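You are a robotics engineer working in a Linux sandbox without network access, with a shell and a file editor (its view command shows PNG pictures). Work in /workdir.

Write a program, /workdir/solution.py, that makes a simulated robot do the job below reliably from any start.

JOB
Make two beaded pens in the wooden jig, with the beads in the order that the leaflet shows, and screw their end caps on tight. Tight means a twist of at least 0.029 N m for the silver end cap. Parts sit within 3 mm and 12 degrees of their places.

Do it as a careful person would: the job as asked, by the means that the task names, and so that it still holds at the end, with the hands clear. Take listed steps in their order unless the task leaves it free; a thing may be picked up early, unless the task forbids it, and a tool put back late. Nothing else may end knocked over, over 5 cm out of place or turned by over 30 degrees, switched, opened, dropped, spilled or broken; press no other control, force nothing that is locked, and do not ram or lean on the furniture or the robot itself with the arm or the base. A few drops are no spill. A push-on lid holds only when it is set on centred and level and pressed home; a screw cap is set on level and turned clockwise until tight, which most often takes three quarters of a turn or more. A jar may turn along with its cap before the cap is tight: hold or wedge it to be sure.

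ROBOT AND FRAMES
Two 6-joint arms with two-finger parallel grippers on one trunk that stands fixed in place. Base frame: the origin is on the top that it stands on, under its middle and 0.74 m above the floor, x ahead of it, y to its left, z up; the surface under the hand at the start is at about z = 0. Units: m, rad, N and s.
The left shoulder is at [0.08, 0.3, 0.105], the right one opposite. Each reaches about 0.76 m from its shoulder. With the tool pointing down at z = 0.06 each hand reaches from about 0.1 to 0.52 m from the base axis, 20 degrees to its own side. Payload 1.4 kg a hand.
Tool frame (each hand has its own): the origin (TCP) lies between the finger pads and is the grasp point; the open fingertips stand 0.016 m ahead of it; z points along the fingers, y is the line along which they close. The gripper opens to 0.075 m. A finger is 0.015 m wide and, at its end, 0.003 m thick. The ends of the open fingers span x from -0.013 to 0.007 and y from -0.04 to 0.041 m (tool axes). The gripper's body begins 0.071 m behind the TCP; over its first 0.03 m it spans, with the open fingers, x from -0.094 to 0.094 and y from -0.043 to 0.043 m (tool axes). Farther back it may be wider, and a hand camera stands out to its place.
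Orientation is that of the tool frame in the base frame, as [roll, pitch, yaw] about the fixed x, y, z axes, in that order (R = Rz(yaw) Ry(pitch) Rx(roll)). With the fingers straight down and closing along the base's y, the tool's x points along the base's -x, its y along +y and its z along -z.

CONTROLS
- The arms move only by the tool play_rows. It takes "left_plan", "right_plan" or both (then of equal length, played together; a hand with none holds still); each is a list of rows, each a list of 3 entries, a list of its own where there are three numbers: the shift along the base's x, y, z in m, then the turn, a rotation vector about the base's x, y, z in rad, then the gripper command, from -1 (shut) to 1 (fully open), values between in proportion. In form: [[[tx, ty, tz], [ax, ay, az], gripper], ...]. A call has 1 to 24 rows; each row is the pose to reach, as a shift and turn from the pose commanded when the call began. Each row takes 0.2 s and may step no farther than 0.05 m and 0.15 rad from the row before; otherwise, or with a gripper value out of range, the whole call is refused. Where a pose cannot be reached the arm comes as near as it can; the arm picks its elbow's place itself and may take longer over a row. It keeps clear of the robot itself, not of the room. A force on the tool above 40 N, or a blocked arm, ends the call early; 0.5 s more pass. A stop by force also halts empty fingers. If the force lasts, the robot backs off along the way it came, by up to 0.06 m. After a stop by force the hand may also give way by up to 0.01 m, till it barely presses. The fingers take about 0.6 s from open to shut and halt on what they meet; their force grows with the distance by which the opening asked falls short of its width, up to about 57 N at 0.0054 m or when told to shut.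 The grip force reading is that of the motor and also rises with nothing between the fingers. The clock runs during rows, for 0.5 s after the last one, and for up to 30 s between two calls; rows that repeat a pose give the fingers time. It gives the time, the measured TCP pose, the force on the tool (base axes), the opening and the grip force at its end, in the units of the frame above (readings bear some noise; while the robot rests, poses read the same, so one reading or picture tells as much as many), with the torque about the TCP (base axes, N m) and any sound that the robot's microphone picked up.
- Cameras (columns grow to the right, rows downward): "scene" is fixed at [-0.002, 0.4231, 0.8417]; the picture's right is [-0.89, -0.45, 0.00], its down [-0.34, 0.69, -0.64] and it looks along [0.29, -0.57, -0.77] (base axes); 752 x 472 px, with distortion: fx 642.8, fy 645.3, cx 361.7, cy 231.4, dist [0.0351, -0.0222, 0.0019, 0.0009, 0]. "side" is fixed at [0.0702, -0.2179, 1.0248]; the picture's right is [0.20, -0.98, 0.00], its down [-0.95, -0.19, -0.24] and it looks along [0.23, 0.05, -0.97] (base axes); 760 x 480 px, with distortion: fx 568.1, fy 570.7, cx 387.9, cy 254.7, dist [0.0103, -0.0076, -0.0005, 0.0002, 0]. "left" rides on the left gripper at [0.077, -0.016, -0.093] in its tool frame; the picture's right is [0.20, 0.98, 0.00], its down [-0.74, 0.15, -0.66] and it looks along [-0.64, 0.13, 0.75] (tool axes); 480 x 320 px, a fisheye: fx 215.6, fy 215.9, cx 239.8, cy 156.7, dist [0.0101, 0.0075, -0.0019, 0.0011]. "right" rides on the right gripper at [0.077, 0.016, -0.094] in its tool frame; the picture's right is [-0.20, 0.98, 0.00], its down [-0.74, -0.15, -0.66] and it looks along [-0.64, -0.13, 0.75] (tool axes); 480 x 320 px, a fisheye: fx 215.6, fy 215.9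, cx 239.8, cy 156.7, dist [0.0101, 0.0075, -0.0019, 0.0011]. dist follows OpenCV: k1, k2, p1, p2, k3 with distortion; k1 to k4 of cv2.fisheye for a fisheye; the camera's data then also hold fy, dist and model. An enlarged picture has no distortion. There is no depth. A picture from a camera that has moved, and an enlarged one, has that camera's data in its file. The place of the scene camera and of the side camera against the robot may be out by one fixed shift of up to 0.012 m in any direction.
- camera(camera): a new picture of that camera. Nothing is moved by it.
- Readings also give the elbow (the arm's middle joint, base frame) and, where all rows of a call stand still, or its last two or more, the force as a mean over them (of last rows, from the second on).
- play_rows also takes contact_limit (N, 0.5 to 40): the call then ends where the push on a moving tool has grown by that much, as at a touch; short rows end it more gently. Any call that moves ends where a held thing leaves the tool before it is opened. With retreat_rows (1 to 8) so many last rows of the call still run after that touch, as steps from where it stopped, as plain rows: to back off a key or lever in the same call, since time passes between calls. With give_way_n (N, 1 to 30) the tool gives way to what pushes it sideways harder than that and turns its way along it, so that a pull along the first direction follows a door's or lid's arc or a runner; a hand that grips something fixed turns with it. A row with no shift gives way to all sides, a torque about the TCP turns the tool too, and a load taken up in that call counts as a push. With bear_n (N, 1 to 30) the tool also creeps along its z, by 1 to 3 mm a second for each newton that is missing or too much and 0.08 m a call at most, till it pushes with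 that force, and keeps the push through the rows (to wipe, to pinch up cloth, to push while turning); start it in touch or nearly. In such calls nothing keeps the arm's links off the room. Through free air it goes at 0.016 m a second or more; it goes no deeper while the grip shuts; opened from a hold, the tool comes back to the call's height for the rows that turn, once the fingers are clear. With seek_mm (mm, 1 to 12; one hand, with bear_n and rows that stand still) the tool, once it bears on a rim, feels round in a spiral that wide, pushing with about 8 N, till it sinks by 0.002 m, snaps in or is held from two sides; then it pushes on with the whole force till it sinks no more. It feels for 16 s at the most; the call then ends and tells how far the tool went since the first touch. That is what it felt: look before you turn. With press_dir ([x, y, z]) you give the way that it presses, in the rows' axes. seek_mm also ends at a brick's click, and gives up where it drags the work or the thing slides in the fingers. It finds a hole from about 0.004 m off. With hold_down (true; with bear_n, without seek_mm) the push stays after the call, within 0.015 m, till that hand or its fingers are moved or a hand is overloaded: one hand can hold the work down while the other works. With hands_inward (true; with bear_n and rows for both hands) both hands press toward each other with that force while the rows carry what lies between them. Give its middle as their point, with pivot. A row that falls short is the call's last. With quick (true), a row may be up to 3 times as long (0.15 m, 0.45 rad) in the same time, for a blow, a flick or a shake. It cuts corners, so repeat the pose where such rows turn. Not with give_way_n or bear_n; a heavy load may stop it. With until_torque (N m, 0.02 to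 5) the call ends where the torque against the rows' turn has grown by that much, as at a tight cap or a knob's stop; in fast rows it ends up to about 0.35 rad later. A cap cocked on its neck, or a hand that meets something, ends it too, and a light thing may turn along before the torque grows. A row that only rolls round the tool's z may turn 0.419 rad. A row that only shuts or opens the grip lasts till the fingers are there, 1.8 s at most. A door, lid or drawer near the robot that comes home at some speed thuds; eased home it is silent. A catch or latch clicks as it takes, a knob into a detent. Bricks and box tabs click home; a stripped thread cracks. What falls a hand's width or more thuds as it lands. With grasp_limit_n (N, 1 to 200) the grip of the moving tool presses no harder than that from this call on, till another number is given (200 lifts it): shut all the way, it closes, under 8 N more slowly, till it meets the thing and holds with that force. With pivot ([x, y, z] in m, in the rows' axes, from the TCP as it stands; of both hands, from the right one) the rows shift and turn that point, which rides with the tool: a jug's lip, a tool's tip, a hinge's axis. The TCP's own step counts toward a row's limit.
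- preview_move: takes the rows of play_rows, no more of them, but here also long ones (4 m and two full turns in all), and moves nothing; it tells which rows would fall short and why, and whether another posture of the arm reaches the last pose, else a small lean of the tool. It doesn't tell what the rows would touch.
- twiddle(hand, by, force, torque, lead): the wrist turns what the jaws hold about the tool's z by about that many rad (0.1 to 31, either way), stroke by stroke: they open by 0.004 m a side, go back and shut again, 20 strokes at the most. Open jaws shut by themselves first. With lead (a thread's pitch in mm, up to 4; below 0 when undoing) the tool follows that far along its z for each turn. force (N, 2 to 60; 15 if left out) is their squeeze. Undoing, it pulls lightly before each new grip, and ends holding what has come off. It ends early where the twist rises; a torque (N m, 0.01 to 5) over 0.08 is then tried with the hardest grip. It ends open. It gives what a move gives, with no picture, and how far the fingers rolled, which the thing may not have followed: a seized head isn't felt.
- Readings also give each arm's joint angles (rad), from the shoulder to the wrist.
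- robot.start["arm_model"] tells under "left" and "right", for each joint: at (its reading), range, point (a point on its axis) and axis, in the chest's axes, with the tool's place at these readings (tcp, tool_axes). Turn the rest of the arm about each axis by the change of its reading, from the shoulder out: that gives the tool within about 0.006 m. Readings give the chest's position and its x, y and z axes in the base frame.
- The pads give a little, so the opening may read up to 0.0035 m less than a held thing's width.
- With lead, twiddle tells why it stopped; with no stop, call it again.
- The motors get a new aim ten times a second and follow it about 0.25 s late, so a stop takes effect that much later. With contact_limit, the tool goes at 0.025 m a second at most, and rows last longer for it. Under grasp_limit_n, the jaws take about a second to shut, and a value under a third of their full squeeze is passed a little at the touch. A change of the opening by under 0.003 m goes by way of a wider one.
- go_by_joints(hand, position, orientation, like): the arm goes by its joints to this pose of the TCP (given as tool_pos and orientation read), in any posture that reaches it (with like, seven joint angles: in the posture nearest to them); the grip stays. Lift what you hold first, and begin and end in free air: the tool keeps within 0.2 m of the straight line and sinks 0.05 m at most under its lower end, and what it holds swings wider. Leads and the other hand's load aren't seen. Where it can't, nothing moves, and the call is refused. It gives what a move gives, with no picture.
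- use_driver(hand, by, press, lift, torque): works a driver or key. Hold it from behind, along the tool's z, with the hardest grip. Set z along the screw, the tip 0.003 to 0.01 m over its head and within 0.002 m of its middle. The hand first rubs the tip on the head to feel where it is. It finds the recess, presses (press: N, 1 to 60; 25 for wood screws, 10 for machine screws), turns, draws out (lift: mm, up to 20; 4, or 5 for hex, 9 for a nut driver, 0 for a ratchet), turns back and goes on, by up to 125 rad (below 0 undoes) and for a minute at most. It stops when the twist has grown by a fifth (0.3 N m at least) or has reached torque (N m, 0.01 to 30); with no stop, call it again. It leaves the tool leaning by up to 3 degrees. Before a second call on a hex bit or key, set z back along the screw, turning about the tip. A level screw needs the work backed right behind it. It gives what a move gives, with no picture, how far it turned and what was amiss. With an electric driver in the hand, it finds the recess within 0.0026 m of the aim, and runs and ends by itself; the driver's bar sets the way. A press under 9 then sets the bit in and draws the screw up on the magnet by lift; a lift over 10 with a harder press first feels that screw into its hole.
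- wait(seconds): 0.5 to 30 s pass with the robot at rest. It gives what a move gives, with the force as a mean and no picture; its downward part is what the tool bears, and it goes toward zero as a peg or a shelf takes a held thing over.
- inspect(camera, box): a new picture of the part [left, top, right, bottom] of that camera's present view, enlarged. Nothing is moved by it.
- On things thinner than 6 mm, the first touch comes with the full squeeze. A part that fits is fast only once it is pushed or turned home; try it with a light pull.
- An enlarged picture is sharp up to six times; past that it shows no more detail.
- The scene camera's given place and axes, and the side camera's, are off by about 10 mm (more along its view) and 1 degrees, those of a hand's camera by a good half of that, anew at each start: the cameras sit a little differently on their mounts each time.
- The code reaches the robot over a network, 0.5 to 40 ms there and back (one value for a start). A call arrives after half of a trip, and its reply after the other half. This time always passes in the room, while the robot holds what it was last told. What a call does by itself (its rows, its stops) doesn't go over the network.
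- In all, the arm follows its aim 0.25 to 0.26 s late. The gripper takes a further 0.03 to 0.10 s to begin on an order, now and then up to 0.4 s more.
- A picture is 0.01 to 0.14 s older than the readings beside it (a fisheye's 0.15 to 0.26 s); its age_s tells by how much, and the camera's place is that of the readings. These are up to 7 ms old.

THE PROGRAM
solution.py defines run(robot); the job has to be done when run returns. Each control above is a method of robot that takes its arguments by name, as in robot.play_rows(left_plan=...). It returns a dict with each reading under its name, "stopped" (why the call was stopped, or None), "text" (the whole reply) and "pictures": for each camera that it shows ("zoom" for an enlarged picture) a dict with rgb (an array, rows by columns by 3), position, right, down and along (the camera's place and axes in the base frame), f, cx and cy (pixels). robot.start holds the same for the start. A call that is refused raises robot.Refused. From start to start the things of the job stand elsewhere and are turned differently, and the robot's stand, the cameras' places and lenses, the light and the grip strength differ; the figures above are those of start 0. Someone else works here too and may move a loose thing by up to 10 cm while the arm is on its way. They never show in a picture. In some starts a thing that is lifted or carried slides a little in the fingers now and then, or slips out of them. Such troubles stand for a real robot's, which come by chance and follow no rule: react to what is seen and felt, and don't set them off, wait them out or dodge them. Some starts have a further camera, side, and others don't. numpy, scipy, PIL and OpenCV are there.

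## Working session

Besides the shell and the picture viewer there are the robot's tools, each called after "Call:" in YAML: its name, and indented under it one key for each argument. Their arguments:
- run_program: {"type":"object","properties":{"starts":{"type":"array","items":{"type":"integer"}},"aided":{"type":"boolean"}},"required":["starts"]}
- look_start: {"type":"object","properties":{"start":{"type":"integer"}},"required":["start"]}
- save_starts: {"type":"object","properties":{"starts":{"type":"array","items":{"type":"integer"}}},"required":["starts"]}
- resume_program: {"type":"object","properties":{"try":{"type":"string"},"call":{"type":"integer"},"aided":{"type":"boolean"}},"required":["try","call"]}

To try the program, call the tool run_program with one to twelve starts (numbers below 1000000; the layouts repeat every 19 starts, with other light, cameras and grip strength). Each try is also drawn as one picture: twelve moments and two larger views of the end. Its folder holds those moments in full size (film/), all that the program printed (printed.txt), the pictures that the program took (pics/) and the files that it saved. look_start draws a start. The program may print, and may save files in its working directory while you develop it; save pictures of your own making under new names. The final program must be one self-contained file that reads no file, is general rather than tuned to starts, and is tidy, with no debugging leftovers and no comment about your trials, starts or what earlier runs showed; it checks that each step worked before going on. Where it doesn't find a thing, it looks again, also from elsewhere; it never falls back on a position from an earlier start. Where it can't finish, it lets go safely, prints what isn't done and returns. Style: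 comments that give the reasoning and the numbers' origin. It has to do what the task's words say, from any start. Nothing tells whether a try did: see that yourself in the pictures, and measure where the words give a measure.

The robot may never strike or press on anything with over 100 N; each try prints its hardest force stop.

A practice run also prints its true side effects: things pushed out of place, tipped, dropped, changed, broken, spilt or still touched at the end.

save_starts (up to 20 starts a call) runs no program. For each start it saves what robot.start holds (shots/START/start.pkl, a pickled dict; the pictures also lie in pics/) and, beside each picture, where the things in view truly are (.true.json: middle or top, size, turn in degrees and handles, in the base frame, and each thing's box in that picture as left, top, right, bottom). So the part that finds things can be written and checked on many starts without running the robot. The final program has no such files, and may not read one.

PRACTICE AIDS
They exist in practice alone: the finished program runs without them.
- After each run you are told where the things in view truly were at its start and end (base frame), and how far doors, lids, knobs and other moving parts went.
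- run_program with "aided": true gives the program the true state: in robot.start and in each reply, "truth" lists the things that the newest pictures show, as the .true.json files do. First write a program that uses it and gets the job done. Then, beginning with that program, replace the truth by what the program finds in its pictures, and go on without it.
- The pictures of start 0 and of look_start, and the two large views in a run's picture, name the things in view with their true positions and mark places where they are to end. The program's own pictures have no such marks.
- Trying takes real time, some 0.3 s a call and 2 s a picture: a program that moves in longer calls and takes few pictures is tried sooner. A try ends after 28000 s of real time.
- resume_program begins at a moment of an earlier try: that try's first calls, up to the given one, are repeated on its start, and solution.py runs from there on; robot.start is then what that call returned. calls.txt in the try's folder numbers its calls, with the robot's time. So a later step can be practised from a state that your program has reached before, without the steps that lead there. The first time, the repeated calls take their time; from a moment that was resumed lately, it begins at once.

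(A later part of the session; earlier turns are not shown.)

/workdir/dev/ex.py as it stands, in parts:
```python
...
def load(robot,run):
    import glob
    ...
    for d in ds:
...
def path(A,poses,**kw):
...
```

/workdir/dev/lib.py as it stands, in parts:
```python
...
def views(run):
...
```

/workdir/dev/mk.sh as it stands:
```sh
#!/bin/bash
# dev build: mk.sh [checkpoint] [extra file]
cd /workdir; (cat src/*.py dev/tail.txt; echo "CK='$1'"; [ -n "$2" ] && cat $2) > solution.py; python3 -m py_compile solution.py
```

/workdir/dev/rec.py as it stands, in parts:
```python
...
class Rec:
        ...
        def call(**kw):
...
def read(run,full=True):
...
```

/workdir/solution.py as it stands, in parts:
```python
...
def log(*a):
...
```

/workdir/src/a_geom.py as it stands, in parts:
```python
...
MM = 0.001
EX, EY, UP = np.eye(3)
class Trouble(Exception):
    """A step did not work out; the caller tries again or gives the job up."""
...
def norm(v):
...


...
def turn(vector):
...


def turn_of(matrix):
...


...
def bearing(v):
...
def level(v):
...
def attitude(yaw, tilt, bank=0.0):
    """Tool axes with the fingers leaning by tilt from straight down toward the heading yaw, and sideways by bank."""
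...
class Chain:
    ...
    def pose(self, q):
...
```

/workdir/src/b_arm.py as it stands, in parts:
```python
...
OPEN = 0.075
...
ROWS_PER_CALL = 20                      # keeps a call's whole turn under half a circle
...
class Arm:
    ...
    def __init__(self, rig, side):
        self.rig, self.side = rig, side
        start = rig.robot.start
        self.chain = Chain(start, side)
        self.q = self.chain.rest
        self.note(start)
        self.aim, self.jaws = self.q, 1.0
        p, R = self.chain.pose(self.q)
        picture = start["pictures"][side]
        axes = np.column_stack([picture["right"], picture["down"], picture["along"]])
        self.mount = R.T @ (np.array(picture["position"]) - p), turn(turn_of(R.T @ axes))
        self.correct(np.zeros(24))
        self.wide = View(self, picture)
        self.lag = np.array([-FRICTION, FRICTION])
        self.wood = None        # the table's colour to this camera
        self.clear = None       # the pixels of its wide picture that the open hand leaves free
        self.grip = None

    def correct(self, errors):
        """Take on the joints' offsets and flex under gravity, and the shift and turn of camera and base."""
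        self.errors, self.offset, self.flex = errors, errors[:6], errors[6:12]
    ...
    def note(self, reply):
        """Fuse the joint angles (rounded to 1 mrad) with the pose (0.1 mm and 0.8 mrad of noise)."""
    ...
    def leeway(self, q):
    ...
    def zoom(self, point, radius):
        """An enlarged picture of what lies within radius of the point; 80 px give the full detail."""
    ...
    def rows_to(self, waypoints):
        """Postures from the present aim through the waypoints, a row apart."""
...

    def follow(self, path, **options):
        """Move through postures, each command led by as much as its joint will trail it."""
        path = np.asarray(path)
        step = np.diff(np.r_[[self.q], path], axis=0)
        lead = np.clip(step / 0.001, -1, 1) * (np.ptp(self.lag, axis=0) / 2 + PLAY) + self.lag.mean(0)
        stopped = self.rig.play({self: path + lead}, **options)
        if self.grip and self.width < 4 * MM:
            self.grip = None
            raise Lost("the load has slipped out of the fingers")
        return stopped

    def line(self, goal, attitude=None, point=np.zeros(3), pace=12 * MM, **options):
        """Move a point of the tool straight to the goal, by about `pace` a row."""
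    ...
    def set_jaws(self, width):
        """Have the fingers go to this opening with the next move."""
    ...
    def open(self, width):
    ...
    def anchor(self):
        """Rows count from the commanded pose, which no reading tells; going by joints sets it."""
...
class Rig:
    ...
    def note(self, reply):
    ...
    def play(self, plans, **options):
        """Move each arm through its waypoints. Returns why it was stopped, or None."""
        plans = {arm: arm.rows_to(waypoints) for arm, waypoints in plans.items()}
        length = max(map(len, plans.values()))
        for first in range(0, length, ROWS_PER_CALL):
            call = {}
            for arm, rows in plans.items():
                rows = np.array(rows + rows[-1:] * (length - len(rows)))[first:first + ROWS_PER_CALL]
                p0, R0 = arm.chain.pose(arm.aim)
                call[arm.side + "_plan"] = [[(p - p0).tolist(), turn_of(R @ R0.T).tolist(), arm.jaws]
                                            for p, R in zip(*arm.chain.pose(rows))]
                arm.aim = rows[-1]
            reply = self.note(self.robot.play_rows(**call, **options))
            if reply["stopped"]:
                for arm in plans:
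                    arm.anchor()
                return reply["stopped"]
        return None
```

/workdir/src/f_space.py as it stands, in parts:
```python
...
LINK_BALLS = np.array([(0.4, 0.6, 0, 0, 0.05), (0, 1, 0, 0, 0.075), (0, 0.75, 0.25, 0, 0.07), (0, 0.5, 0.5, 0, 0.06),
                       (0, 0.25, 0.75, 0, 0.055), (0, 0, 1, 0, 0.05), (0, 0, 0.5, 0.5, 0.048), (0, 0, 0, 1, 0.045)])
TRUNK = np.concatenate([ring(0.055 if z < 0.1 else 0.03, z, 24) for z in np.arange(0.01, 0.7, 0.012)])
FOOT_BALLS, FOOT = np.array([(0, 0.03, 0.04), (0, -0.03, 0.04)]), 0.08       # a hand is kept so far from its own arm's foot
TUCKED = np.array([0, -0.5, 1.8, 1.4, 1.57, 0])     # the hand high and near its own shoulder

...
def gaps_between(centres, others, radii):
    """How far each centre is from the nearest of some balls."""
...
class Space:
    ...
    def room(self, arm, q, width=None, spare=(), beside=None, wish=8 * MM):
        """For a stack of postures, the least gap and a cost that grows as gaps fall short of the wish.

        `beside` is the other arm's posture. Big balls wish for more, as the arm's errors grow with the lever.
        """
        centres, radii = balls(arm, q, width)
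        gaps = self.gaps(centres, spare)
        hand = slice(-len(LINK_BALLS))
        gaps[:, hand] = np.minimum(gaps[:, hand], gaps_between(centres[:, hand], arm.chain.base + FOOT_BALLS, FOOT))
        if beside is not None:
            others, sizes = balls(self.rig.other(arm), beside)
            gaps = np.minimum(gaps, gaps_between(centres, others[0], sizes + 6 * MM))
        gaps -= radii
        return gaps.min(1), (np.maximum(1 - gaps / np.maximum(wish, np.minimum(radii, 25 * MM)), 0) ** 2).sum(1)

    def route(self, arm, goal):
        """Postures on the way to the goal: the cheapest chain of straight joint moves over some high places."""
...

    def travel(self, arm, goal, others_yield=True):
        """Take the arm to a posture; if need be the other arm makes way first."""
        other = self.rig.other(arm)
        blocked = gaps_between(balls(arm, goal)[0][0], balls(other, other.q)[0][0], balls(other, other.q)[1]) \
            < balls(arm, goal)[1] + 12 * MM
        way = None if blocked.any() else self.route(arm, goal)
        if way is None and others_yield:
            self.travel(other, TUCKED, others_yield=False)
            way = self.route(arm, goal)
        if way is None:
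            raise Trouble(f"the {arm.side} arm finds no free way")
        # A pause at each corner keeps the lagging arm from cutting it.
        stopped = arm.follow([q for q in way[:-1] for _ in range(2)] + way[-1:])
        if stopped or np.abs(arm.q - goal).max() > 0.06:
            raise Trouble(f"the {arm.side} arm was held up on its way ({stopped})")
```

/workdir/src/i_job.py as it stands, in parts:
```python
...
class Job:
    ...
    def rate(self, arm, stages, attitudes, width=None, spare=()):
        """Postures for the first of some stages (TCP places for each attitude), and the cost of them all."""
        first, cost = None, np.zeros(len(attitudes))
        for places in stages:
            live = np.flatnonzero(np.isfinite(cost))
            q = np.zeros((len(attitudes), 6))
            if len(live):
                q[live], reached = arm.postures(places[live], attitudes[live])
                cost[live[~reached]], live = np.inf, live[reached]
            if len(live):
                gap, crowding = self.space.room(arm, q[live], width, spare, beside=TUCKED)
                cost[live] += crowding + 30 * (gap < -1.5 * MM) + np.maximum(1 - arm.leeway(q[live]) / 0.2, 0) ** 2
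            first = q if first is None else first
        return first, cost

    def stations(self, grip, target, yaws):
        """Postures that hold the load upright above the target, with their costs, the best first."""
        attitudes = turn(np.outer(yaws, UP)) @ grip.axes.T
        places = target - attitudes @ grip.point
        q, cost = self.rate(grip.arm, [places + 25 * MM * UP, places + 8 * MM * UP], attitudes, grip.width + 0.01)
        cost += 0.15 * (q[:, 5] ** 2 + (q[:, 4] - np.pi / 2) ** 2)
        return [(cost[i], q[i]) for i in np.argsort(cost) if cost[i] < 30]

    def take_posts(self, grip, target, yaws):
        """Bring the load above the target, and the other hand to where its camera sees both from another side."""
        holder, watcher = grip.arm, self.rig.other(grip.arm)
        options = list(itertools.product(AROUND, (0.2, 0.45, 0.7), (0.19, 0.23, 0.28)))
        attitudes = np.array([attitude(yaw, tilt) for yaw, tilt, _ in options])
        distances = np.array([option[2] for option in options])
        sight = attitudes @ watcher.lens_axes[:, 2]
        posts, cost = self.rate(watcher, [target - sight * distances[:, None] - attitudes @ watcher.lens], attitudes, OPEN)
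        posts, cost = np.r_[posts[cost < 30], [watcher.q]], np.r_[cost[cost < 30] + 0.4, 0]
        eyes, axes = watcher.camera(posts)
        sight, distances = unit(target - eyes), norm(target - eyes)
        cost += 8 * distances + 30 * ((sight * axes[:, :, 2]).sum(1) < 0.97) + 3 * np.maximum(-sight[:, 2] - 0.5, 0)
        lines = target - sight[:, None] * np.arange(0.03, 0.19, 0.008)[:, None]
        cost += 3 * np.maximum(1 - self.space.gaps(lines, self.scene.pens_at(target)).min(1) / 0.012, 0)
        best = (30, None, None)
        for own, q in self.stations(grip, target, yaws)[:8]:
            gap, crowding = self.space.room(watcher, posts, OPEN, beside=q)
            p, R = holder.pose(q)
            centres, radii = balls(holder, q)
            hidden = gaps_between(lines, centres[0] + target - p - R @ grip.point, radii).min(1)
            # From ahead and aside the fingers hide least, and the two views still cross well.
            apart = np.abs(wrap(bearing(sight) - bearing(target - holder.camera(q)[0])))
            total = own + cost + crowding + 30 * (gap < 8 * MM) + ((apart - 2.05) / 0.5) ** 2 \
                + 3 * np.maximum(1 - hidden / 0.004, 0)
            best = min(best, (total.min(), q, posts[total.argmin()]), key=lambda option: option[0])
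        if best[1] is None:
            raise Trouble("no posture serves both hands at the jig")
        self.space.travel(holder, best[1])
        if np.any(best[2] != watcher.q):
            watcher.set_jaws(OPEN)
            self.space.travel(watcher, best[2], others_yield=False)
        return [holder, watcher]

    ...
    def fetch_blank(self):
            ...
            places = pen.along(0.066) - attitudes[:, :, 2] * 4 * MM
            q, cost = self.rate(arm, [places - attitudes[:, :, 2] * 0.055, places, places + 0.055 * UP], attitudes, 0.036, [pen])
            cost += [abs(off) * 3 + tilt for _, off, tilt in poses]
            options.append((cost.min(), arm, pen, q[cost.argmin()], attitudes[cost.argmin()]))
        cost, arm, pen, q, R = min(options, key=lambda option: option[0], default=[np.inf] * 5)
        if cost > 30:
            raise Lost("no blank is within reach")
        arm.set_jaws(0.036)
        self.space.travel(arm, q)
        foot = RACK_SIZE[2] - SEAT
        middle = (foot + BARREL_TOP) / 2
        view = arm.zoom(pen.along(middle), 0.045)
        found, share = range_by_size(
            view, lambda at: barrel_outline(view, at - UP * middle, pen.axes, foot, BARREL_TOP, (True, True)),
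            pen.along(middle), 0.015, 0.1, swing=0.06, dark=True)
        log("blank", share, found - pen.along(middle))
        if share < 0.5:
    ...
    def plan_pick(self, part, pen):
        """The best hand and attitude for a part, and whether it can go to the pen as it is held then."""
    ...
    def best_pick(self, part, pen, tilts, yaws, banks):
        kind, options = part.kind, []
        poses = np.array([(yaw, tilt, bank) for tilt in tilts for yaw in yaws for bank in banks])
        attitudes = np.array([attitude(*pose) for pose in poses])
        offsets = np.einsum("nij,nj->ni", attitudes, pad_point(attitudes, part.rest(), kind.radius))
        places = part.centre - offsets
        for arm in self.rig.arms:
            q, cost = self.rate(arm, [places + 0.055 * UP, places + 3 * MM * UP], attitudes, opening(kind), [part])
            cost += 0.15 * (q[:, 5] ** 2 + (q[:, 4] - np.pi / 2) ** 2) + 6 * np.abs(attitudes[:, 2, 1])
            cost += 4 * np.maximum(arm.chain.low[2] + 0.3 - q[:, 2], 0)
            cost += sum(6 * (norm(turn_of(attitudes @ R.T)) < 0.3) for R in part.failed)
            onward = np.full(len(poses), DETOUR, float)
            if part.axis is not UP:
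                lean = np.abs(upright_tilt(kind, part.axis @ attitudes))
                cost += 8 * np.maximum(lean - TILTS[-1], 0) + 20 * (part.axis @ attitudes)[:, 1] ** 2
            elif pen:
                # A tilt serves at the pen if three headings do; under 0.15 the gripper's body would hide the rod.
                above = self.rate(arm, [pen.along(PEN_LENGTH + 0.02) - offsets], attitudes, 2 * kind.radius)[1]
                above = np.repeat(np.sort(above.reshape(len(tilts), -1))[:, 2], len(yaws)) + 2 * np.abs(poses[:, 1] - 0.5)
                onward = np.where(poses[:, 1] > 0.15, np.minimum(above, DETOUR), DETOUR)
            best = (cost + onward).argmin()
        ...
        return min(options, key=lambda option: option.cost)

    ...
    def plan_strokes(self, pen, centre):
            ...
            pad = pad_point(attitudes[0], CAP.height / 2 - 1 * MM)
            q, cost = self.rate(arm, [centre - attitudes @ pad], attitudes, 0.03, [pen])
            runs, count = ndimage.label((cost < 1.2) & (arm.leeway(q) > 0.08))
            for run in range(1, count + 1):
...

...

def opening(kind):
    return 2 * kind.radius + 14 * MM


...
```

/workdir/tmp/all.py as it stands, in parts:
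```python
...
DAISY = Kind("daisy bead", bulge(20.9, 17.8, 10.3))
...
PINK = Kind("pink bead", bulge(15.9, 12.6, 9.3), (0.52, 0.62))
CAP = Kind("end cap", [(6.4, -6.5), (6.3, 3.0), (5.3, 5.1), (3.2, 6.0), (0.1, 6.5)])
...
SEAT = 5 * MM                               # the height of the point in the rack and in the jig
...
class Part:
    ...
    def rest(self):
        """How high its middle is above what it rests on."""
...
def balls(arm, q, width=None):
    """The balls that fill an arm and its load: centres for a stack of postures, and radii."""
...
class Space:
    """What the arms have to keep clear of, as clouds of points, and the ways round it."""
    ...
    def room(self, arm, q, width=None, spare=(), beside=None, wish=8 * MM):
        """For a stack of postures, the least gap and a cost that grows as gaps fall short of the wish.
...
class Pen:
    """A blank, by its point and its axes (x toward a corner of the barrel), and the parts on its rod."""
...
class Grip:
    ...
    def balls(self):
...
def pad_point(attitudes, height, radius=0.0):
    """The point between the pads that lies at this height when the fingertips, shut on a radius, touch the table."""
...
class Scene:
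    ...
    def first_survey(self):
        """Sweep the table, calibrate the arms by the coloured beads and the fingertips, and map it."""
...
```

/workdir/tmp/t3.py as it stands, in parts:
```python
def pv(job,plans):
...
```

```bash
cd /workdir; cat > tmp/k.py <<'E'
import sys,re,collections; sys.path.insert(0,'tmp')
from a import *
rig,V=views('032_start108'); L,Rr=rig.arms
D=pickle.load(open('runs/043_start108/pv.pkl','rb')); why=collections.Counter(); G=[]
def gap(qa,qb):
    ca,ra=balls(L,qa,0.03); cb,rb=balls(Rr,qb,0.03); d=norm(ca[0][:,None]-cb[0])-ra[:,None]-rb; i=np.unravel_index(d.argmin(),d.shape); return d.min(),i
own=[]
for A,B,t in D:
    m=re.search(r'(left|right) hand would fall short: row (\d+).*?: (.*?); short by ([\d.]+) m',t)
    why[m[3] if m else t[:30]]+=1
    if m and 'other arm' in m[3]:
        r=int(m[2])-1
        if r>4:
            g0,g1=gap(A[r-1],B[r-1]),gap(A[r],B[r]); G.append((g1[0],g0[0],float(m[4]),*g1[1]))
    elif m and 'joint' not in m[3]:
        a,Q=(L,A) if m[1]=='left' else (Rr,B); r=int(m[2])-1; own.append((m[3],round(job_gap:=Space(rig).room(a,Q[r],0.03)[0][0]*1000),a.pose(Q[r])[0].round(2),m[4]))
print(why); G=np.array(G); print(np.percentile(G[:,0]*1000,[0,10,50,90,97,100]),np.percentile((G[:,0]+G[:,2])*1000,[0,10,50,90,97,100]))
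for g in G[np.argsort(-G[:,0]-G[:,2])][:14]: print(g[:3]*1000,g[3:])
for o in own[:14]: print(o)
E
python3 tmp/k.py
```

```text
Counter({'the arm would meet the other arm': 289, 'every row is in reach': 200, "the arm would meet the robot's body": 8, 'joint 6 at its end (1 is at the shoulder)': 3})
[-48.88 -29.9   -5.69   7.72  14.77  25.91] [-40.12 -18.37   4.08  19.54  23.25  34.58]
[14.58 21.33 20.  ] [10. 38.]
[18.97 24.01 12.  ] [38. 38.]
[25.91 25.52  4.  ] [38. 38.]
[18.89 31.   11.  ] [38. 38.]
[ 0.18  8.31 27.  ] [38. 24.]
[16.25 19.49  8.  ] [37. 36.]
[16.88 31.61  7.  ] [38. 38.]
[-2.18  3.85 26.  ] [38. 26.]
[10.28 32.17 13.  ] [38. 38.]
[ 6.19 23.44 17.  ] [38. 38.]
[-6.53 11.35 29.  ] [32. 38.]
[17.35 20.11  5.  ] [37. 31.]
[ 7.85 25.65 14.  ] [24. 38.]
[15.78 28.58  6.  ] [38. 21.]
("the arm would meet the robot's body", 21, array([ 0.21, -0.23,  0.1 ]), '0.017')
("the arm would meet the robot's body", 1, array([ 0.19, -0.3 ,  0.12]), '0.014')
("the arm would meet the robot's body", -25, array([0.15, 0.31, 0.04]), '0.029')
("the arm would meet the robot's body", -30, array([ 0.11, -0.21,  0.06]), '0.017')
("the arm would meet the robot's body", 16, array([ 0.23, -0.23,  0.08]), '0.006')
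("the arm would meet the robot's body", -43, array([ 0.18, -0.24,  0.03]), '0.077')
("the arm would meet the robot's body", -21, array([ 0.13, -0.04,  0.05]), '0.014')
("the arm would meet the robot's body", -27, array([0.24, 0.25, 0.06]), '0.025')
```

```bash
cd /workdir; python3 - <<'E'
def sub(f,a,b):
    s=open(f).read(); assert s.count(a)==1,(f,a,s.count(a)); open(f,'w').write(s.replace(a,b))
f='src/b_arm.py'
sub(f,'''        self.grip = None

    def correct''','''        self.grip = None
        self.barred = []        # postures that the robot would not let it take

    def correct''')
sub(f,'''    def follow(self, path, **options):''','''    def plan(self, rows):
        """Postures as rows for the robot."""
        p0, R0 = self.chain.pose(self.aim)
        return [[(p - p0).tolist(), turn_of(R @ R0.T).tolist(), self.jaws] for p, R in zip(*self.chain.pose(np.array(rows)))]

    def may(self, waypoints):
        """Whether the robot, which keeps its own distance from itself, would let the arm go this way."""
        rows = self.rows_to(waypoints)
        plan = self.plan(rows[::-1][::1 + len(rows) // 24][::-1])
        try:
            reply = self.rig.robot.preview_move(**{self.side + "_plan": plan})["text"]
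        except self.rig.robot.Refused:
            return True
        log("may", reply[:200]) if "fall short" in reply else None
        return "would meet" not in reply

    def astray(self):
        """Whether it is farther from its aim than friction and its weight explain."""
        (p, aimed), (R, wanted) = self.chain.pose(np.array([self.motors, self.aim]))
        return norm(p - aimed) > 25 * MM or norm(turn_of(R @ wanted.T)) > 0.12

    def follow(self, path, **options):''')
sub(f,'''                rows = np.array(rows + rows[-1:] * (length - len(rows)))[first:first + ROWS_PER_CALL]
                p0, R0 = arm.chain.pose(arm.aim)
                call[arm.side + "_plan"] = [[(p - p0).tolist(), turn_of(R @ R0.T).tolist(), arm.jaws]
                                            for p, R in zip(*arm.chain.pose(rows))]
                arm.aim = rows[-1]
            reply = self.note(self.robot.play_rows(**call, **options))
            if reply["stopped"]:
                for arm in plans:
                    arm.anchor()
                return reply["stopped"]
''','''                rows = (rows + rows[-1:] * (length - len(rows)))[first:first + ROWS_PER_CALL]
                call[arm.side + "_plan"], arm.aim = arm.plan(rows), rows[-1]
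            reply = self.note(self.robot.play_rows(**call, **options))
            if reply["stopped"] or any(arm.astray() for arm in plans):
                log("ASTRAY", reply["stopped"], *[(arm.aim - arm.motors) for arm in plans])
                for arm in plans:
                    arm.anchor()
                return reply["stopped"] or "it fell short"
''')
f='src/f_space.py'
sub(f,"(0, 0, 0, 1, 0.045)])","(0, 0, 0, 1, 0.048)])")
sub(f,"TUCKED = np","APART = 0.024       # the robot stops an arm this far from the other one\nTUCKED = np")
sub(f,"sizes + 6 * MM","sizes + APART")
s=open(f).read(); a=s.index('    def travel(')
s=s[:a]+'''    def travel(self, arm, goal, beyond=(), others_yield=True):
        """Take the arm to a posture from which it can go on to those beyond. If need be the other arm makes way."""
        other = self.rig.other(arm)
        for attempt in range(3):
            (centres, radii), (others, sizes) = balls(arm, np.array([goal, *beyond])), balls(other, other.q)
            free = not others_yield or (gaps_between(centres, others[0], sizes) - radii).min() > APART + 8 * MM
            way = self.route(arm, goal) if free else None
            if way is not None and arm.may(way + list(beyond)):
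                # A pause at each corner keeps the lagging arm from cutting it.
                if not arm.follow([q for q in way[:-1] for _ in range(2)] + way[-1:]):
                    return
            elif others_yield:
                self.travel(other, TUCKED, others_yield=False)
                others_yield = False
            elif np.abs(arm.q - TUCKED).max() > 0.1 and goal is not TUCKED and attempt < 2:
                self.travel(arm, TUCKED, others_yield=False)
        arm.barred.append(goal)
        raise Trouble(f"the {arm.side} arm finds no free way")
'''
open(f,'w').write(s)
f='src/i_job.py'
sub(f,'''            first = q if first is None else first
        return first, cost
''','''            postures.append(q)
        cost += sum(8 * (np.abs(postures[0] - barred).max(1) < 0.25) for barred in arm.barred)
        return np.stack(postures, 1), cost
''')
sub(f,'''        """Postures for the first of some stages (TCP places for each attitude), and the cost of them all."""
        first, cost = None, np.zeros(len(attitudes))''','''        """For each attitude the postures at some stages (places of the TCP), and the cost of them all."""
        postures, cost = [], np.zeros(len(attitudes))''')
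sub(f,"                cost[live] += crowding + 30 * (gap < -1.5 * MM) + np.maximum(1 - arm.leeway(q[live]) / 0.2, 0) ** 2\n",
"""                cost[live] += crowding + 30 * (gap < -1.5 * MM) + np.maximum(1 - arm.leeway(q[live]) / 0.2, 0) ** 2
""")
sub(f,'''        cost += 0.15 * (q[:, 5] ** 2 + (q[:, 4] - np.pi / 2) ** 2)
        return [(cost[i], q[i])''','''        cost += contortion(q)
        return [(cost[i], q[i])''')
s=open(f).read()
s=s.replace("0.15 * (q[:, 5] ** 2 + (q[:, 4] - np.pi / 2) ** 2)","contortion(q)")
s=s.replace("np.maximum(arm.chain.low[2] + 0.3 - q[:, 2], 0)","np.maximum(arm.chain.low[2] + 0.3 - q[:, 0, 2], 0)")
s=s.replace("posts, cost = np.r_[posts[cost < 30], [watcher.q]]","posts, cost = np.r_[posts[cost < 30, 0], [watcher.q]]")
s=s.replace('''        for own, q in self.stations(grip, target, yaws)[:8]:
            gap, crowding = self.space.room(watcher, posts, OPEN, beside=q)
''','''        for own, station in self.stations(grip, target, yaws)[:8]:
            q = station[-1]
            gap, crowding = self.space.room(watcher, posts, OPEN, beside=q)
''')
s=s.replace("(total.min(), q, posts[total.argmin()])","(total.min(), station, posts[total.argmin()])")
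s=s.replace("self.space.travel(holder, best[1])","self.space.travel(holder, *best[1])")
s=s.replace("self.space.travel(arm, q)","self.space.travel(arm, *q)")
s=s.replace("(arm.leeway(q) > 0.08))","(arm.leeway(q).min(1) > 0.07))")
s=s.replace("q, cost = self.rate(arm, [centre - attitudes @ pad], attitudes, 0.03, [pen])","q, cost = self.rate(arm, [centre - attitudes @ pad], attitudes, 0.03, [pen])")
s=s.replace("def opening(kind):",'''def contortion(postures):
    """A small cost for a wrist that is bent sideways or rolled, where the calibration holds less well."""
    return 0.15 * (postures[:, 0, 5] ** 2 + (postures[:, 0, 4] - np.pi / 2) ** 2)


def opening(kind):''')
open(f,'w').write(s)
sub('src/f_space.py','def travel(self, arm, goal, beyond=(), others_yield=True)','def travel(self, arm, goal, *beyond, others_yield=True)')
E
cat > tmp/t3.py <<'E'
import json,glob
def DEV(job):
    sc=job.scene; sc.first_survey(); out=[]; pen=Pen(level(sc.holes[0])+UP*SEAT,sc.yaw)
    TIP=[(448,-108),(227,-44),(174,-241),(359,371),(378,-167)]
    for part in list(sc.parts):
        try:
            tipped=any(norm(part.centre[:2]*1000-t)<12 for t in TIP) and part.kind in (CAP,PINK,DAISY)
            for k in range(5 if tipped else 1):
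                cost,arm,q,R,d=job.plan_pick(part,pen)
                if cost>30: break
                arm.set_jaws(opening(part.kind)); job.space.travel(arm,*q); pad=pad_point(R,part.rest(),part.kind.radius); V=[]
                for h in (0.028,0.085):
                    arm.line(part.centre+h*UP,R,pad); V.append(arm.zoom(part.centre,0.026))
                R2=attitude(bearing(R[:,1])-np.pi/2,min(0.0,np.arcsin(-R[2,0])))
                if arm.postures(part.centre+0.05*UP-R2@pad,R2,arm.q)[1][0] and job.space.room(arm,arm.postures(part.centre+0.05*UP-R2@pad,R2,arm.q)[0],spare=[part])[0][0]>0.003:
                    arm.line(part.centre+0.05*UP,R2,pad); V.append(arm.zoom(part.centre,0.026)); arm.line(part.centre+0.055*UP,R,pad)
                for v in V: v.rgb=cv2.imencode('.png',v.rgb)[1]
                out.append((part.kind.name,part.centre.copy(),[dict(rgb=v.rgb,eye=v.eye,axes=v.axes,focal=v.focal,centre=v.centre,size=v.size,wood=arm.wood) for v in V]))
                part.failed+=[turn(UP*y)@attitude(bearing(R[:,1])-np.pi/2,t) for y in(-0.3,0,0.3) for t in (0,0.3,0.55)]
                log('got',part.kind.name,part.centre,len(V),cost)
        except Trouble as e: log('TROUBLE',e)
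    pickle.dump(out,open('looks.pkl','wb'))
E
dev/mk.sh "" tmp/t3.py; python3 tmp/j.py
```

```text
7 10 0.2s pur679,81 l c11.2 t0.66 relay; pin225,-44 l c9.0 t0.66 relay [('r', 23, np.float64(0.45)), ('l', 23, np.float64(0.35))]
14 10 0.3s pur678,-12 l c12.1 t0.72 relay [('r', 23, np.float64(0.35)), ('r', 23, np.float64(0.35))]
```

Call:
run_program:
  starts: [97,102,105,108,110,116,121,124,127,129]

```text
start 97: the program ran to its end; ended at 192 s after 197 calls; force stops 0; side effects: none; picture: runs/044_start97/film.png
truly, at the start (base frame, m): pen blank middle [0.483, 0.256, 0.082], turned -70.0 degrees; purple round bead middle [0.616, 0.264, 0.008], turned -115.0 degrees; black daisy bead middle [0.491, 0.081, 0.009], turned 81.0 degrees; yellow drum bead middle [0.326, 0.191, 0.017], turned -151.0 degrees; pink round bead middle [0.443, 0.109, 0.007], turned -141.0 degrees; pen blank middle [0.506, 0.188, 0.082], turned -70.0 degrees; purple round bead middle [0.183, -0.159, 0.008], turned -56.0 degrees; black daisy bead middle [0.303, 0.084, 0.009], turned 143.0 degrees; yellow drum bead middle [0.386, -0.292, 0.007], turned 84.0 degrees; pink round bead middle [0.211, -0.235, 0.007], turned -69.0 degrees; silver end cap middle [0.479, -0.071, 0.007], turned 84.0 degrees; silver end cap middle [0.448, -0.108, 0.007], turned -5.0 degrees; bearing cover middle [0.415, 0.4, 0.005], turned -87.0 degrees; pen blank rack middle [0.494, 0.222, 0.02], turned -70.0 degrees; bead board middle [0.315, 0.21, 0.008], turned -73.0 degrees; bead board middle [0.412, -0.183, 0.008], turned -96.0 degrees
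truly, at the end (base frame, m): pen blank middle [0.483, 0.256, 0.082], turned -70.0 degrees; purple round bead middle [0.616, 0.264, 0.008], turned -115.0 degrees; black daisy bead middle [0.491, 0.081, 0.009], turned 81.0 degrees; yellow drum bead middle [0.326, 0.191, 0.017], turned -151.0 degrees; pink round bead middle [0.443, 0.109, 0.007], turned -141.0 degrees; pen blank middle [0.506, 0.188, 0.082], turned -70.0 degrees; purple round bead middle [0.183, -0.159, 0.008], turned -56.0 degrees; black daisy bead middle [0.303, 0.084, 0.009], turned 143.0 degrees; yellow drum bead middle [0.386, -0.292, 0.007], turned 84.0 degrees; pink round bead middle [0.211, -0.235, 0.007], turned -69.0 degrees; silver end cap middle [0.479, -0.071, 0.007], turned 84.0 degrees; silver end cap middle [0.448, -0.108, 0.007], turned -5.0 degrees; bead board middle [0.412, -0.183, 0.008], turned -96.0 degrees; leaflet middle [0.624, -0.149, 0.133], turned -89.0 degrees; crank handle middle [0.287, 0.421, 0.009], turned -90.0 degrees; bead board middle [0.315, 0.21, 0.008], turned -73.0 degrees

start 102: the program ran to its end; ended at 218 s after 211 calls; force stops 0; side effects: none; picture: runs/044_start102/film.png
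truly, at the start (base frame, m): pen blank middle [0.513, 0.19, 0.082], turned -97.0 degrees; purple round bead middle [0.684, 0.076, 0.008], turned 151.0 degrees; black daisy bead middle [0.456, -0.062, 0.009], turned -132.0 degrees; yellow drum bead middle [0.306, 0.272, 0.007], turned -145.0 degrees; pink round bead middle [0.44, 0.173, 0.007], turned -115.0 degrees; pen blank middle [0.501, 0.119, 0.082], turned -97.0 degrees; purple round bead middle [0.264, -0.245, 0.008], turned -8.0 degrees; black daisy bead middle [0.412, -0.245, 0.009], turned 28.0 degrees; yellow drum bead middle [0.277, -0.122, 0.017], turned 33.0 degrees; pink round bead middle [0.227, -0.044, 0.008], turned 93.0 degrees; silver end cap middle [0.197, 0.043, 0.007], turned 153.0 degrees; silver end cap middle [0.419, -0.201, 0.007], turned 141.0 degrees; bearing cover middle [0.415, 0.35, 0.005], turned -87.0 degrees; bearing cover middle [0.415, 0.41, 0.005], turned -93.0 degrees; crank handle middle [0.287, 0.371, 0.009], turned -90.0 degrees; bead board middle [0.355, 0.16, 0.008], turned -90.0 degrees
truly, at the end (base frame, m): pen blank middle [0.513, 0.19, 0.082], turned -97.0 degrees; purple round bead middle [0.684, 0.076, 0.008], turned 151.0 degrees; black daisy bead middle [0.456, -0.062, 0.009], turned -132.0 degrees; yellow drum bead middle [0.306, 0.272, 0.007], turned -145.0 degrees; pink round bead middle [0.44, 0.173, 0.007], turned -115.0 degrees; pen blank middle [0.501, 0.119, 0.082], turned -97.0 degrees; purple round bead middle [0.264, -0.245, 0.008], turned -8.0 degrees; black daisy bead middle [0.412, -0.245, 0.009], turned 28.0 degrees; yellow drum bead middle [0.277, -0.122, 0.017], turned 33.0 degrees; pink round bead middle [0.227, -0.044, 0.008], turned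 93.0 degrees; silver end cap middle [0.197, 0.043, 0.007], turned 153.0 degrees; silver end cap middle [0.419, -0.201, 0.007], turned 141.0 degrees; bead board middle [0.255, -0.129, 0.008], turned -91.0 degrees; bead board middle [0.355, 0.16, 0.008], turned -90.0 degrees; crank handle middle [0.287, 0.371, 0.009], turned -90.0 degrees; bearing cover middle [0.415, 0.35, 0.005], turned -87.0 degrees

start 105: the program ran to its end; ended at 205 s after 210 calls; force stops 0; side effects: none; picture: runs/044_start105/film.png
truly, at the start (base frame, m): pen blank middle [0.432, 0.194, 0.082], turned -115.0 degrees; purple round bead middle [0.189, -0.129, 0.008], turned 35.0 degrees; black daisy bead middle [0.119, -0.133, 0.009], turned -157.0 degrees; yellow drum bead middle [0.543, 0.232, 0.007], turned -37.0 degrees; pink round bead middle [0.342, -0.022, 0.007], turned -136.0 degrees; pen blank middle [0.399, 0.13, 0.082], turned -115.0 degrees; purple round bead middle [0.364, -0.122, 0.008], turned -23.0 degrees; black daisy bead middle [0.174, -0.241, 0.01], turned -43.0 degrees; yellow drum bead middle [0.034, -0.134, 0.007], turned 86.0 degrees; pink round bead middle [0.384, -0.202, 0.007], turned -123.0 degrees; silver end cap middle [0.222, 0.006, 0.007], turned -48.0 degrees; silver end cap middle [0.231, -0.139, 0.007], turned 115.0 degrees; catch tray middle [0.43, 0.375, 0.009], turned -90.0 degrees; bearing cover middle [0.315, 0.35, 0.005], turned -87.0 degrees; pen blank rack middle [0.415, 0.163, 0.02], turned -115.0 degrees; leaflet middle [0.518, -0.167, 0.133], turned -90.0 degrees
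truly, at the end (base frame, m): pen blank middle [0.432, 0.194, 0.082], turned -115.0 degrees; purple round bead middle [0.189, -0.129, 0.008], turned 35.0 degrees; black daisy bead middle [0.119, -0.133, 0.009], turned -157.0 degrees; yellow drum bead middle [0.525, 0.315, 0.007], turned -37.0 degrees; pink round bead middle [0.342, -0.022, 0.007], turned -136.0 degrees; pen blank middle [0.399, 0.13, 0.082], turned -115.0 degrees; purple round bead middle [0.364, -0.122, 0.008], turned -23.0 degrees; black daisy bead middle [0.174, -0.241, 0.01], turned -43.0 degrees; yellow drum bead middle [0.034, -0.134, 0.007], turned 86.0 degrees; pink round bead middle [0.384, -0.202, 0.007], turned -123.0 degrees; silver end cap middle [0.222, 0.006, 0.007], turned -48.0 degrees; silver end cap middle [0.231, -0.139, 0.007], turned 115.0 degrees; bead board middle [0.255, -0.24, 0.008], turned -90.0 degrees; bead board middle [0.255, 0.16, 0.008], turned -90.0 degrees; pen blank rack middle [0.415, 0.163, 0.02], turned -115.0 degrees; leaflet middle [0.518, -0.167, 0.133], turned -90.0 degrees

start 108: the program ran to its end; ended at 211 s after 216 calls; force stops 0; side effects: none; picture: runs/044_start108/film.png
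truly, at the start (base frame, m): pen blank middle [0.471, 0.302, 0.082], turned -113.0 degrees; purple round bead middle [0.167, 0.367, 0.008], turned 45.0 degrees; black daisy bead middle [0.307, 0.326, 0.019], turned -162.0 degrees; yellow drum bead middle [0.235, 0.18, 0.007], turned 14.0 degrees; pink round bead middle [0.289, 0.2, 0.007], turned -110.0 degrees; pen blank middle [0.441, 0.237, 0.082], turned -113.0 degrees; purple round bead middle [0.357, -0.203, 0.008], turned -74.0 degrees; black daisy bead middle [0.398, -0.14, 0.009], turned -13.0 degrees; yellow drum bead middle [0.1, 0.026, 0.007], turned -82.0 degrees; pink round bead middle [0.367, -0.031, 0.007], turned -88.0 degrees; silver end cap middle [0.359, 0.371, 0.006], turned -87.0 degrees; silver end cap middle [0.396, 0.056, 0.007], turned -153.0 degrees; pen blank rack middle [0.456, 0.27, 0.02], turned -113.0 degrees; bead board middle [0.273, 0.306, 0.008], turned -90.0 degrees; bearing cover middle [0.315, 0.45, 0.005], turned -87.0 degrees; catch tray middle [0.43, 0.475, 0.009], turned -90.0 degrees
truly, at the end (base frame, m): pen blank middle [0.471, 0.302, 0.082], turned -113.0 degrees; purple round bead middle [0.167, 0.367, 0.008], turned 45.0 degrees; black daisy bead middle [0.307, 0.326, 0.019], turned -162.0 degrees; yellow drum bead middle [0.235, 0.18, 0.007], turned 14.0 degrees; pink round bead middle [0.289, 0.2, 0.007], turned -110.0 degrees; pen blank middle [0.441, 0.237, 0.082], turned -113.0 degrees; purple round bead middle [0.357, -0.203, 0.008], turned -74.0 degrees; black daisy bead middle [0.398, -0.14, 0.009], turned -13.0 degrees; yellow drum bead middle [0.1, 0.026, 0.007], turned -82.0 degrees; pink round bead middle [0.367, -0.031, 0.007], turned -88.0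 degrees; silver end cap middle [0.359, 0.371, 0.006], turned -87.0 degrees; silver end cap middle [0.396, 0.056, 0.007], turned -153.0 degrees; bearing cover middle [0.315, 0.45, 0.005], turned -87.0 degrees; bead board middle [0.273, 0.306, 0.008], turned -90.0 degrees; catch tray middle [0.43, 0.475, 0.009], turned -90.0 degrees; bearing cover middle [0.315, 0.51, 0.005], turned -93.0 degrees

start 110: the program ran to its end; ended at 210 s after 215 calls; force stops 0; side effects: none; picture: runs/044_start110/film.png
truly, at the start (base frame, m): pen blank middle [0.446, 0.227, 0.082], turned -108.0 degrees; purple round bead middle [0.245, -0.108, 0.008], turned 1.0 degrees; black daisy bead middle [0.278, 0.294, 0.009], turned 71.0 degrees; yellow drum bead middle [0.223, 0.072, 0.007], turned 25.0 degrees; pink round bead middle [0.375, 0.054, 0.007], turned -122.0 degrees; pen blank middle [0.421, 0.159, 0.082], turned -108.0 degrees; purple round bead middle [0.208, -0.247, 0.008], turned -46.0 degrees; black daisy bead middle [0.221, -0.31, 0.009], turned -143.0 degrees; yellow drum bead middle [0.388, -0.094, 0.007], turned 47.0 degrees; pink round bead middle [0.379, -0.006, 0.007], turned -9.0 degrees; silver end cap middle [0.226, -0.012, 0.007], turned 135.0 degrees; silver end cap middle [0.379, -0.166, 0.006], turned 166.0 degrees; bearing cover middle [0.365, 0.35, 0.005], turned -87.0 degrees; pen blank rack middle [0.434, 0.193, 0.02], turned -108.0 degrees; bead board middle [0.321, -0.242, 0.008], turned -90.0 degrees; leaflet middle [0.546, -0.234, 0.133], turned -90.0 degrees
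truly, at the end (base frame, m): pen blank middle [0.446, 0.227, 0.082], turned -108.0 degrees; purple round bead middle [0.168, -0.146, 0.008], turned 1.0 degrees; black daisy bead middle [0.278, 0.294, 0.009], turned 71.0 degrees; yellow drum bead middle [0.223, 0.072, 0.007], turned 25.0 degrees; pink round bead middle [0.375, 0.054, 0.007], turned -122.0 degrees; pen blank middle [0.421, 0.159, 0.082], turned -108.0 degrees; purple round bead middle [0.208, -0.247, 0.008], turned -46.0 degrees; black daisy bead middle [0.221, -0.31, 0.009], turned -143.0 degrees; yellow drum bead middle [0.388, -0.094, 0.007], turned 47.0 degrees; pink round bead middle [0.379, -0.006, 0.007], turned -9.0 degrees; silver end cap middle [0.226, -0.012, 0.007], turned 135.0 degrees; silver end cap middle [0.379, -0.166, 0.006], turned 166.0 degrees; bead board middle [0.305, 0.16, 0.008], turned -90.0 degrees; crank handle middle [0.237, 0.371, 0.009], turned -90.0 degrees; bead board middle [0.321, -0.242, 0.008], turned -90.0 degrees; bearing cover middle [0.365, 0.35, 0.005], turned -87.0 degrees

start 116: the program ran to its end; ended at 186 s after 195 calls; force stops 0; side effects: none; picture: runs/044_start116/film.png
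truly, at the start (base frame, m): pen blank middle [0.483, 0.256, 0.082], turned -70.0 degrees; purple round bead middle [0.616, 0.264, 0.008], turned -115.0 degrees; black daisy bead middle [0.491, 0.081, 0.009], turned 81.0 degrees; yellow drum bead middle [0.326, 0.191, 0.017], turned -151.0 degrees; pink round bead middle [0.443, 0.109, 0.007], turned -141.0 degrees; pen blank middle [0.506, 0.188, 0.082], turned -70.0 degrees; purple round bead middle [0.183, -0.159, 0.008], turned -56.0 degrees; black daisy bead middle [0.303, 0.084, 0.009], turned 143.0 degrees; yellow drum bead middle [0.386, -0.292, 0.007], turned 84.0 degrees; pink round bead middle [0.211, -0.235, 0.007], turned -69.0 degrees; silver end cap middle [0.479, -0.071, 0.007], turned 84.0 degrees; silver end cap middle [0.448, -0.108, 0.007], turned -5.0 degrees; bearing cover middle [0.415, 0.4, 0.005], turned -87.0 degrees; pen blank rack middle [0.494, 0.222, 0.02], turned -70.0 degrees; bead board middle [0.315, 0.21, 0.008], turned -73.0 degrees; bead board middle [0.412, -0.183, 0.008], turned -96.0 degrees
truly, at the end (base frame, m): pen blank middle [0.483, 0.256, 0.082], turned -70.0 degrees; purple round bead middle [0.616, 0.264, 0.008], turned -115.0 degrees; black daisy bead middle [0.491, 0.081, 0.009], turned 81.0 degrees; yellow drum bead middle [0.326, 0.191, 0.017], turned -151.0 degrees; pink round bead middle [0.443, 0.109, 0.007], turned -141.0 degrees; pen blank middle [0.506, 0.188, 0.082], turned -70.0 degrees; purple round bead middle [0.183, -0.159, 0.008], turned -56.0 degrees; black daisy bead middle [0.303, 0.084, 0.009], turned 143.0 degrees; yellow drum bead middle [0.386, -0.292, 0.007], turned 84.0 degrees; pink round bead middle [0.211, -0.235, 0.007], turned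 -69.0 degrees; silver end cap middle [0.479, -0.071, 0.007], turned 84.0 degrees; silver end cap middle [0.448, -0.108, 0.007], turned -5.0 degrees; bead board middle [0.412, -0.183, 0.008], turned -96.0 degrees; leaflet middle [0.624, -0.149, 0.133], turned -89.0 degrees; pen blank rack middle [0.494, 0.222, 0.02], turned -70.0 degrees; bead board middle [0.315, 0.21, 0.008], turned -73.0 degrees

start 121: the program ran to its end; ended at 221 s after 217 calls; force stops 0; side effects: none; picture: runs/044_start121/film.png
truly, at the start (base frame, m): pen blank middle [0.513, 0.19, 0.082], turned -97.0 degrees; purple round bead middle [0.684, 0.076, 0.008], turned 151.0 degrees; black daisy bead middle [0.456, -0.062, 0.009], turned -132.0 degrees; yellow drum bead middle [0.306, 0.272, 0.007], turned -145.0 degrees; pink round bead middle [0.44, 0.173, 0.007], turned -115.0 degrees; pen blank middle [0.501, 0.119, 0.082], turned -97.0 degrees; purple round bead middle [0.264, -0.245, 0.008], turned -8.0 degrees; black daisy bead middle [0.412, -0.245, 0.009], turned 28.0 degrees; yellow drum bead middle [0.277, -0.122, 0.017], turned 33.0 degrees; pink round bead middle [0.227, -0.044, 0.008], turned 93.0 degrees; silver end cap middle [0.197, 0.043, 0.007], turned 153.0 degrees; silver end cap middle [0.419, -0.201, 0.007], turned 141.0 degrees; bearing cover middle [0.415, 0.35, 0.005], turned -87.0 degrees; bearing cover middle [0.415, 0.41, 0.005], turned -93.0 degrees; crank handle middle [0.287, 0.371, 0.009], turned -90.0 degrees; bead board middle [0.355, 0.16, 0.008], turned -90.0 degrees
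truly, at the end (base frame, m): pen blank middle [0.513, 0.19, 0.082], turned -97.0 degrees; purple round bead middle [0.684, 0.076, 0.008], turned 151.0 degrees; black daisy bead middle [0.456, -0.062, 0.009], turned -132.0 degrees; yellow drum bead middle [0.306, 0.272, 0.007], turned -145.0 degrees; pink round bead middle [0.44, 0.173, 0.007], turned -115.0 degrees; pen blank middle [0.501, 0.119, 0.082], turned -97.0 degrees; purple round bead middle [0.264, -0.245, 0.008], turned -8.0 degrees; black daisy bead middle [0.498, -0.249, 0.009], turned 22.0 degrees; yellow drum bead middle [0.277, -0.122, 0.017], turned 33.0 degrees; pink round bead middle [0.227, -0.044, 0.008], turned 93.0 degrees; silver end cap middle [0.197, 0.043, 0.007], turned 153.0 degrees; silver end cap middle [0.419, -0.201, 0.007], turned 141.0 degrees; bead board middle [0.255, -0.129, 0.008], turned -91.0 degrees; leaflet middle [0.627, -0.177, 0.133], turned -93.0 degrees; crank handle middle [0.287, 0.371, 0.009], turned -90.0 degrees; bead board middle [0.355, 0.16, 0.008], turned -90.0 degrees

start 124: the program ran to its end; ended at 205 s after 211 calls; force stops 0; side effects: none; picture: runs/044_start124/film.png
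truly, at the start (base frame, m): pen blank middle [0.432, 0.194, 0.082], turned -115.0 degrees; purple round bead middle [0.189, -0.129, 0.008], turned 35.0 degrees; black daisy bead middle [0.119, -0.133, 0.009], turned -157.0 degrees; yellow drum bead middle [0.543, 0.232, 0.007], turned -37.0 degrees; pink round bead middle [0.342, -0.022, 0.007], turned -136.0 degrees; pen blank middle [0.399, 0.13, 0.082], turned -115.0 degrees; purple round bead middle [0.364, -0.122, 0.008], turned -23.0 degrees; black daisy bead middle [0.174, -0.241, 0.01], turned -43.0 degrees; yellow drum bead middle [0.034, -0.134, 0.007], turned 86.0 degrees; pink round bead middle [0.384, -0.202, 0.007], turned -123.0 degrees; silver end cap middle [0.222, 0.006, 0.007], turned -48.0 degrees; silver end cap middle [0.231, -0.139, 0.007], turned 115.0 degrees; catch tray middle [0.43, 0.375, 0.009], turned -90.0 degrees; bearing cover middle [0.315, 0.35, 0.005], turned -87.0 degrees; pen blank rack middle [0.415, 0.163, 0.02], turned -115.0 degrees; leaflet middle [0.518, -0.167, 0.133], turned -90.0 degrees
truly, at the end (base frame, m): pen blank middle [0.432, 0.194, 0.082], turned -115.0 degrees; purple round bead middle [0.189, -0.129, 0.008], turned 35.0 degrees; black daisy bead middle [0.119, -0.133, 0.009], turned -157.0 degrees; yellow drum bead middle [0.543, 0.232, 0.007], turned -37.0 degrees; pink round bead middle [0.342, -0.022, 0.007], turned -136.0 degrees; pen blank middle [0.399, 0.13, 0.082], turned -115.0 degrees; purple round bead middle [0.364, -0.122, 0.008], turned -23.0 degrees; black daisy bead middle [0.174, -0.241, 0.01], turned -43.0 degrees; yellow drum bead middle [0.034, -0.134, 0.007], turned 86.0 degrees; pink round bead middle [0.384, -0.202, 0.007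], turned -123.0 degrees; silver end cap middle [0.222, 0.006, 0.007], turned -48.0 degrees; silver end cap middle [0.231, -0.139, 0.007], turned 115.0 degrees; bead board middle [0.255, -0.24, 0.008], turned -90.0 degrees; bead board middle [0.255, 0.16, 0.008], turned -90.0 degrees; pen blank rack middle [0.415, 0.163, 0.02], turned -115.0 degrees; leaflet middle [0.518, -0.167, 0.133], turned -90.0 degrees

start 127: the program ran to its end; ended at 214 s after 216 calls; force stops 0; side effects: none; picture: runs/044_start127/film.png
truly, at the start (base frame, m): pen blank middle [0.471, 0.302, 0.082], turned -113.0 degrees; purple round bead middle [0.167, 0.367, 0.008], turned 45.0 degrees; black daisy bead middle [0.307, 0.326, 0.019], turned -162.0 degrees; yellow drum bead middle [0.235, 0.18, 0.007], turned 14.0 degrees; pink round bead middle [0.289, 0.2, 0.007], turned -110.0 degrees; pen blank middle [0.441, 0.237, 0.082], turned -113.0 degrees; purple round bead middle [0.357, -0.203, 0.008], turned -74.0 degrees; black daisy bead middle [0.398, -0.14, 0.009], turned -13.0 degrees; yellow drum bead middle [0.1, 0.026, 0.007], turned -82.0 degrees; pink round bead middle [0.367, -0.031, 0.007], turned -88.0 degrees; silver end cap middle [0.359, 0.371, 0.006], turned -87.0 degrees; silver end cap middle [0.396, 0.056, 0.007], turned -153.0 degrees; pen blank rack middle [0.456, 0.27, 0.02], turned -113.0 degrees; bead board middle [0.273, 0.306, 0.008], turned -90.0 degrees; bearing cover middle [0.315, 0.45, 0.005], turned -87.0 degrees; catch tray middle [0.43, 0.475, 0.009], turned -90.0 degrees
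truly, at the end (base frame, m): pen blank middle [0.471, 0.302, 0.082], turned -113.0 degrees; purple round bead middle [0.167, 0.367, 0.008], turned 45.0 degrees; black daisy bead middle [0.307, 0.326, 0.019], turned -162.0 degrees; yellow drum bead middle [0.235, 0.18, 0.007], turned 14.0 degrees; pink round bead middle [0.289, 0.2, 0.007], turned -110.0 degrees; pen blank middle [0.441, 0.237, 0.082], turned -113.0 degrees; purple round bead middle [0.357, -0.203, 0.008], turned -74.0 degrees; black daisy bead middle [0.419, -0.231, 0.009], turned -12.0 degrees; yellow drum bead middle [0.1, 0.026, 0.007], turned -82.0 degrees; pink round bead middle [0.367, -0.031, 0.007], turned -88.0 degrees; silver end cap middle [0.359, 0.371, 0.006], turned -87.0 degrees; silver end cap middle [0.396, 0.056, 0.007], turned -153.0 degrees; bearing cover middle [0.315, 0.45, 0.005], turned -87.0 degrees; bead board middle [0.273, 0.306, 0.008], turned -90.0 degrees; catch tray middle [0.43, 0.475, 0.009], turned -90.0 degrees; pen blank rack middle [0.456, 0.27, 0.02], turned -113.0 degrees

start 129: the program ran to its end; ended at 213 s after 215 calls; force stops 0; side effects: none; picture: runs/044_start129/film.png
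truly, at the start (base frame, m): pen blank middle [0.446, 0.227, 0.082], turned -108.0 degrees; purple round bead middle [0.245, -0.108, 0.008], turned 1.0 degrees; black daisy bead middle [0.278, 0.294, 0.009], turned 71.0 degrees; yellow drum bead middle [0.223, 0.072, 0.007], turned 25.0 degrees; pink round bead middle [0.375, 0.054, 0.007], turned -122.0 degrees; pen blank middle [0.421, 0.159, 0.082], turned -108.0 degrees; purple round bead middle [0.208, -0.247, 0.008], turned -46.0 degrees; black daisy bead middle [0.221, -0.31, 0.009], turned -143.0 degrees; yellow drum bead middle [0.388, -0.094, 0.007], turned 47.0 degrees; pink round bead middle [0.379, -0.006, 0.007], turned -9.0 degrees; silver end cap middle [0.226, -0.012, 0.007], turned 135.0 degrees; silver end cap middle [0.379, -0.166, 0.006], turned 166.0 degrees; bearing cover middle [0.365, 0.35, 0.005], turned -87.0 degrees; pen blank rack middle [0.434, 0.193, 0.02], turned -108.0 degrees; bead board middle [0.321, -0.242, 0.008], turned -90.0 degrees; leaflet middle [0.546, -0.234, 0.133], turned -90.0 degrees
truly, at the end (base frame, m): pen blank middle [0.446, 0.227, 0.082], turned -108.0 degrees; purple round bead middle [0.245, -0.108, 0.008], turned 1.0 degrees; black daisy bead middle [0.278, 0.294, 0.009], turned 71.0 degrees; yellow drum bead middle [0.189, 0.152, 0.007], turned 26.0 degrees; pink round bead middle [0.375, 0.054, 0.007], turned -122.0 degrees; pen blank middle [0.421, 0.159, 0.082], turned -108.0 degrees; purple round bead middle [0.208, -0.247, 0.008], turned -46.0 degrees; black daisy bead middle [0.221, -0.31, 0.009], turned -143.0 degrees; yellow drum bead middle [0.388, -0.094, 0.007], turned 47.0 degrees; pink round bead middle [0.379, -0.006, 0.007], turned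 -9.0 degrees; silver end cap middle [0.226, -0.012, 0.007], turned 135.0 degrees; silver end cap middle [0.379, -0.166, 0.006], turned 166.0 degrees; bead board middle [0.305, 0.16, 0.008], turned -90.0 degrees; crank handle middle [0.237, 0.371, 0.009], turned -90.0 degrees; bead board middle [0.321, -0.242, 0.008], turned -90.0 degrees; bearing cover middle [0.365, 0.35, 0.005], turned -87.0 degrees
```

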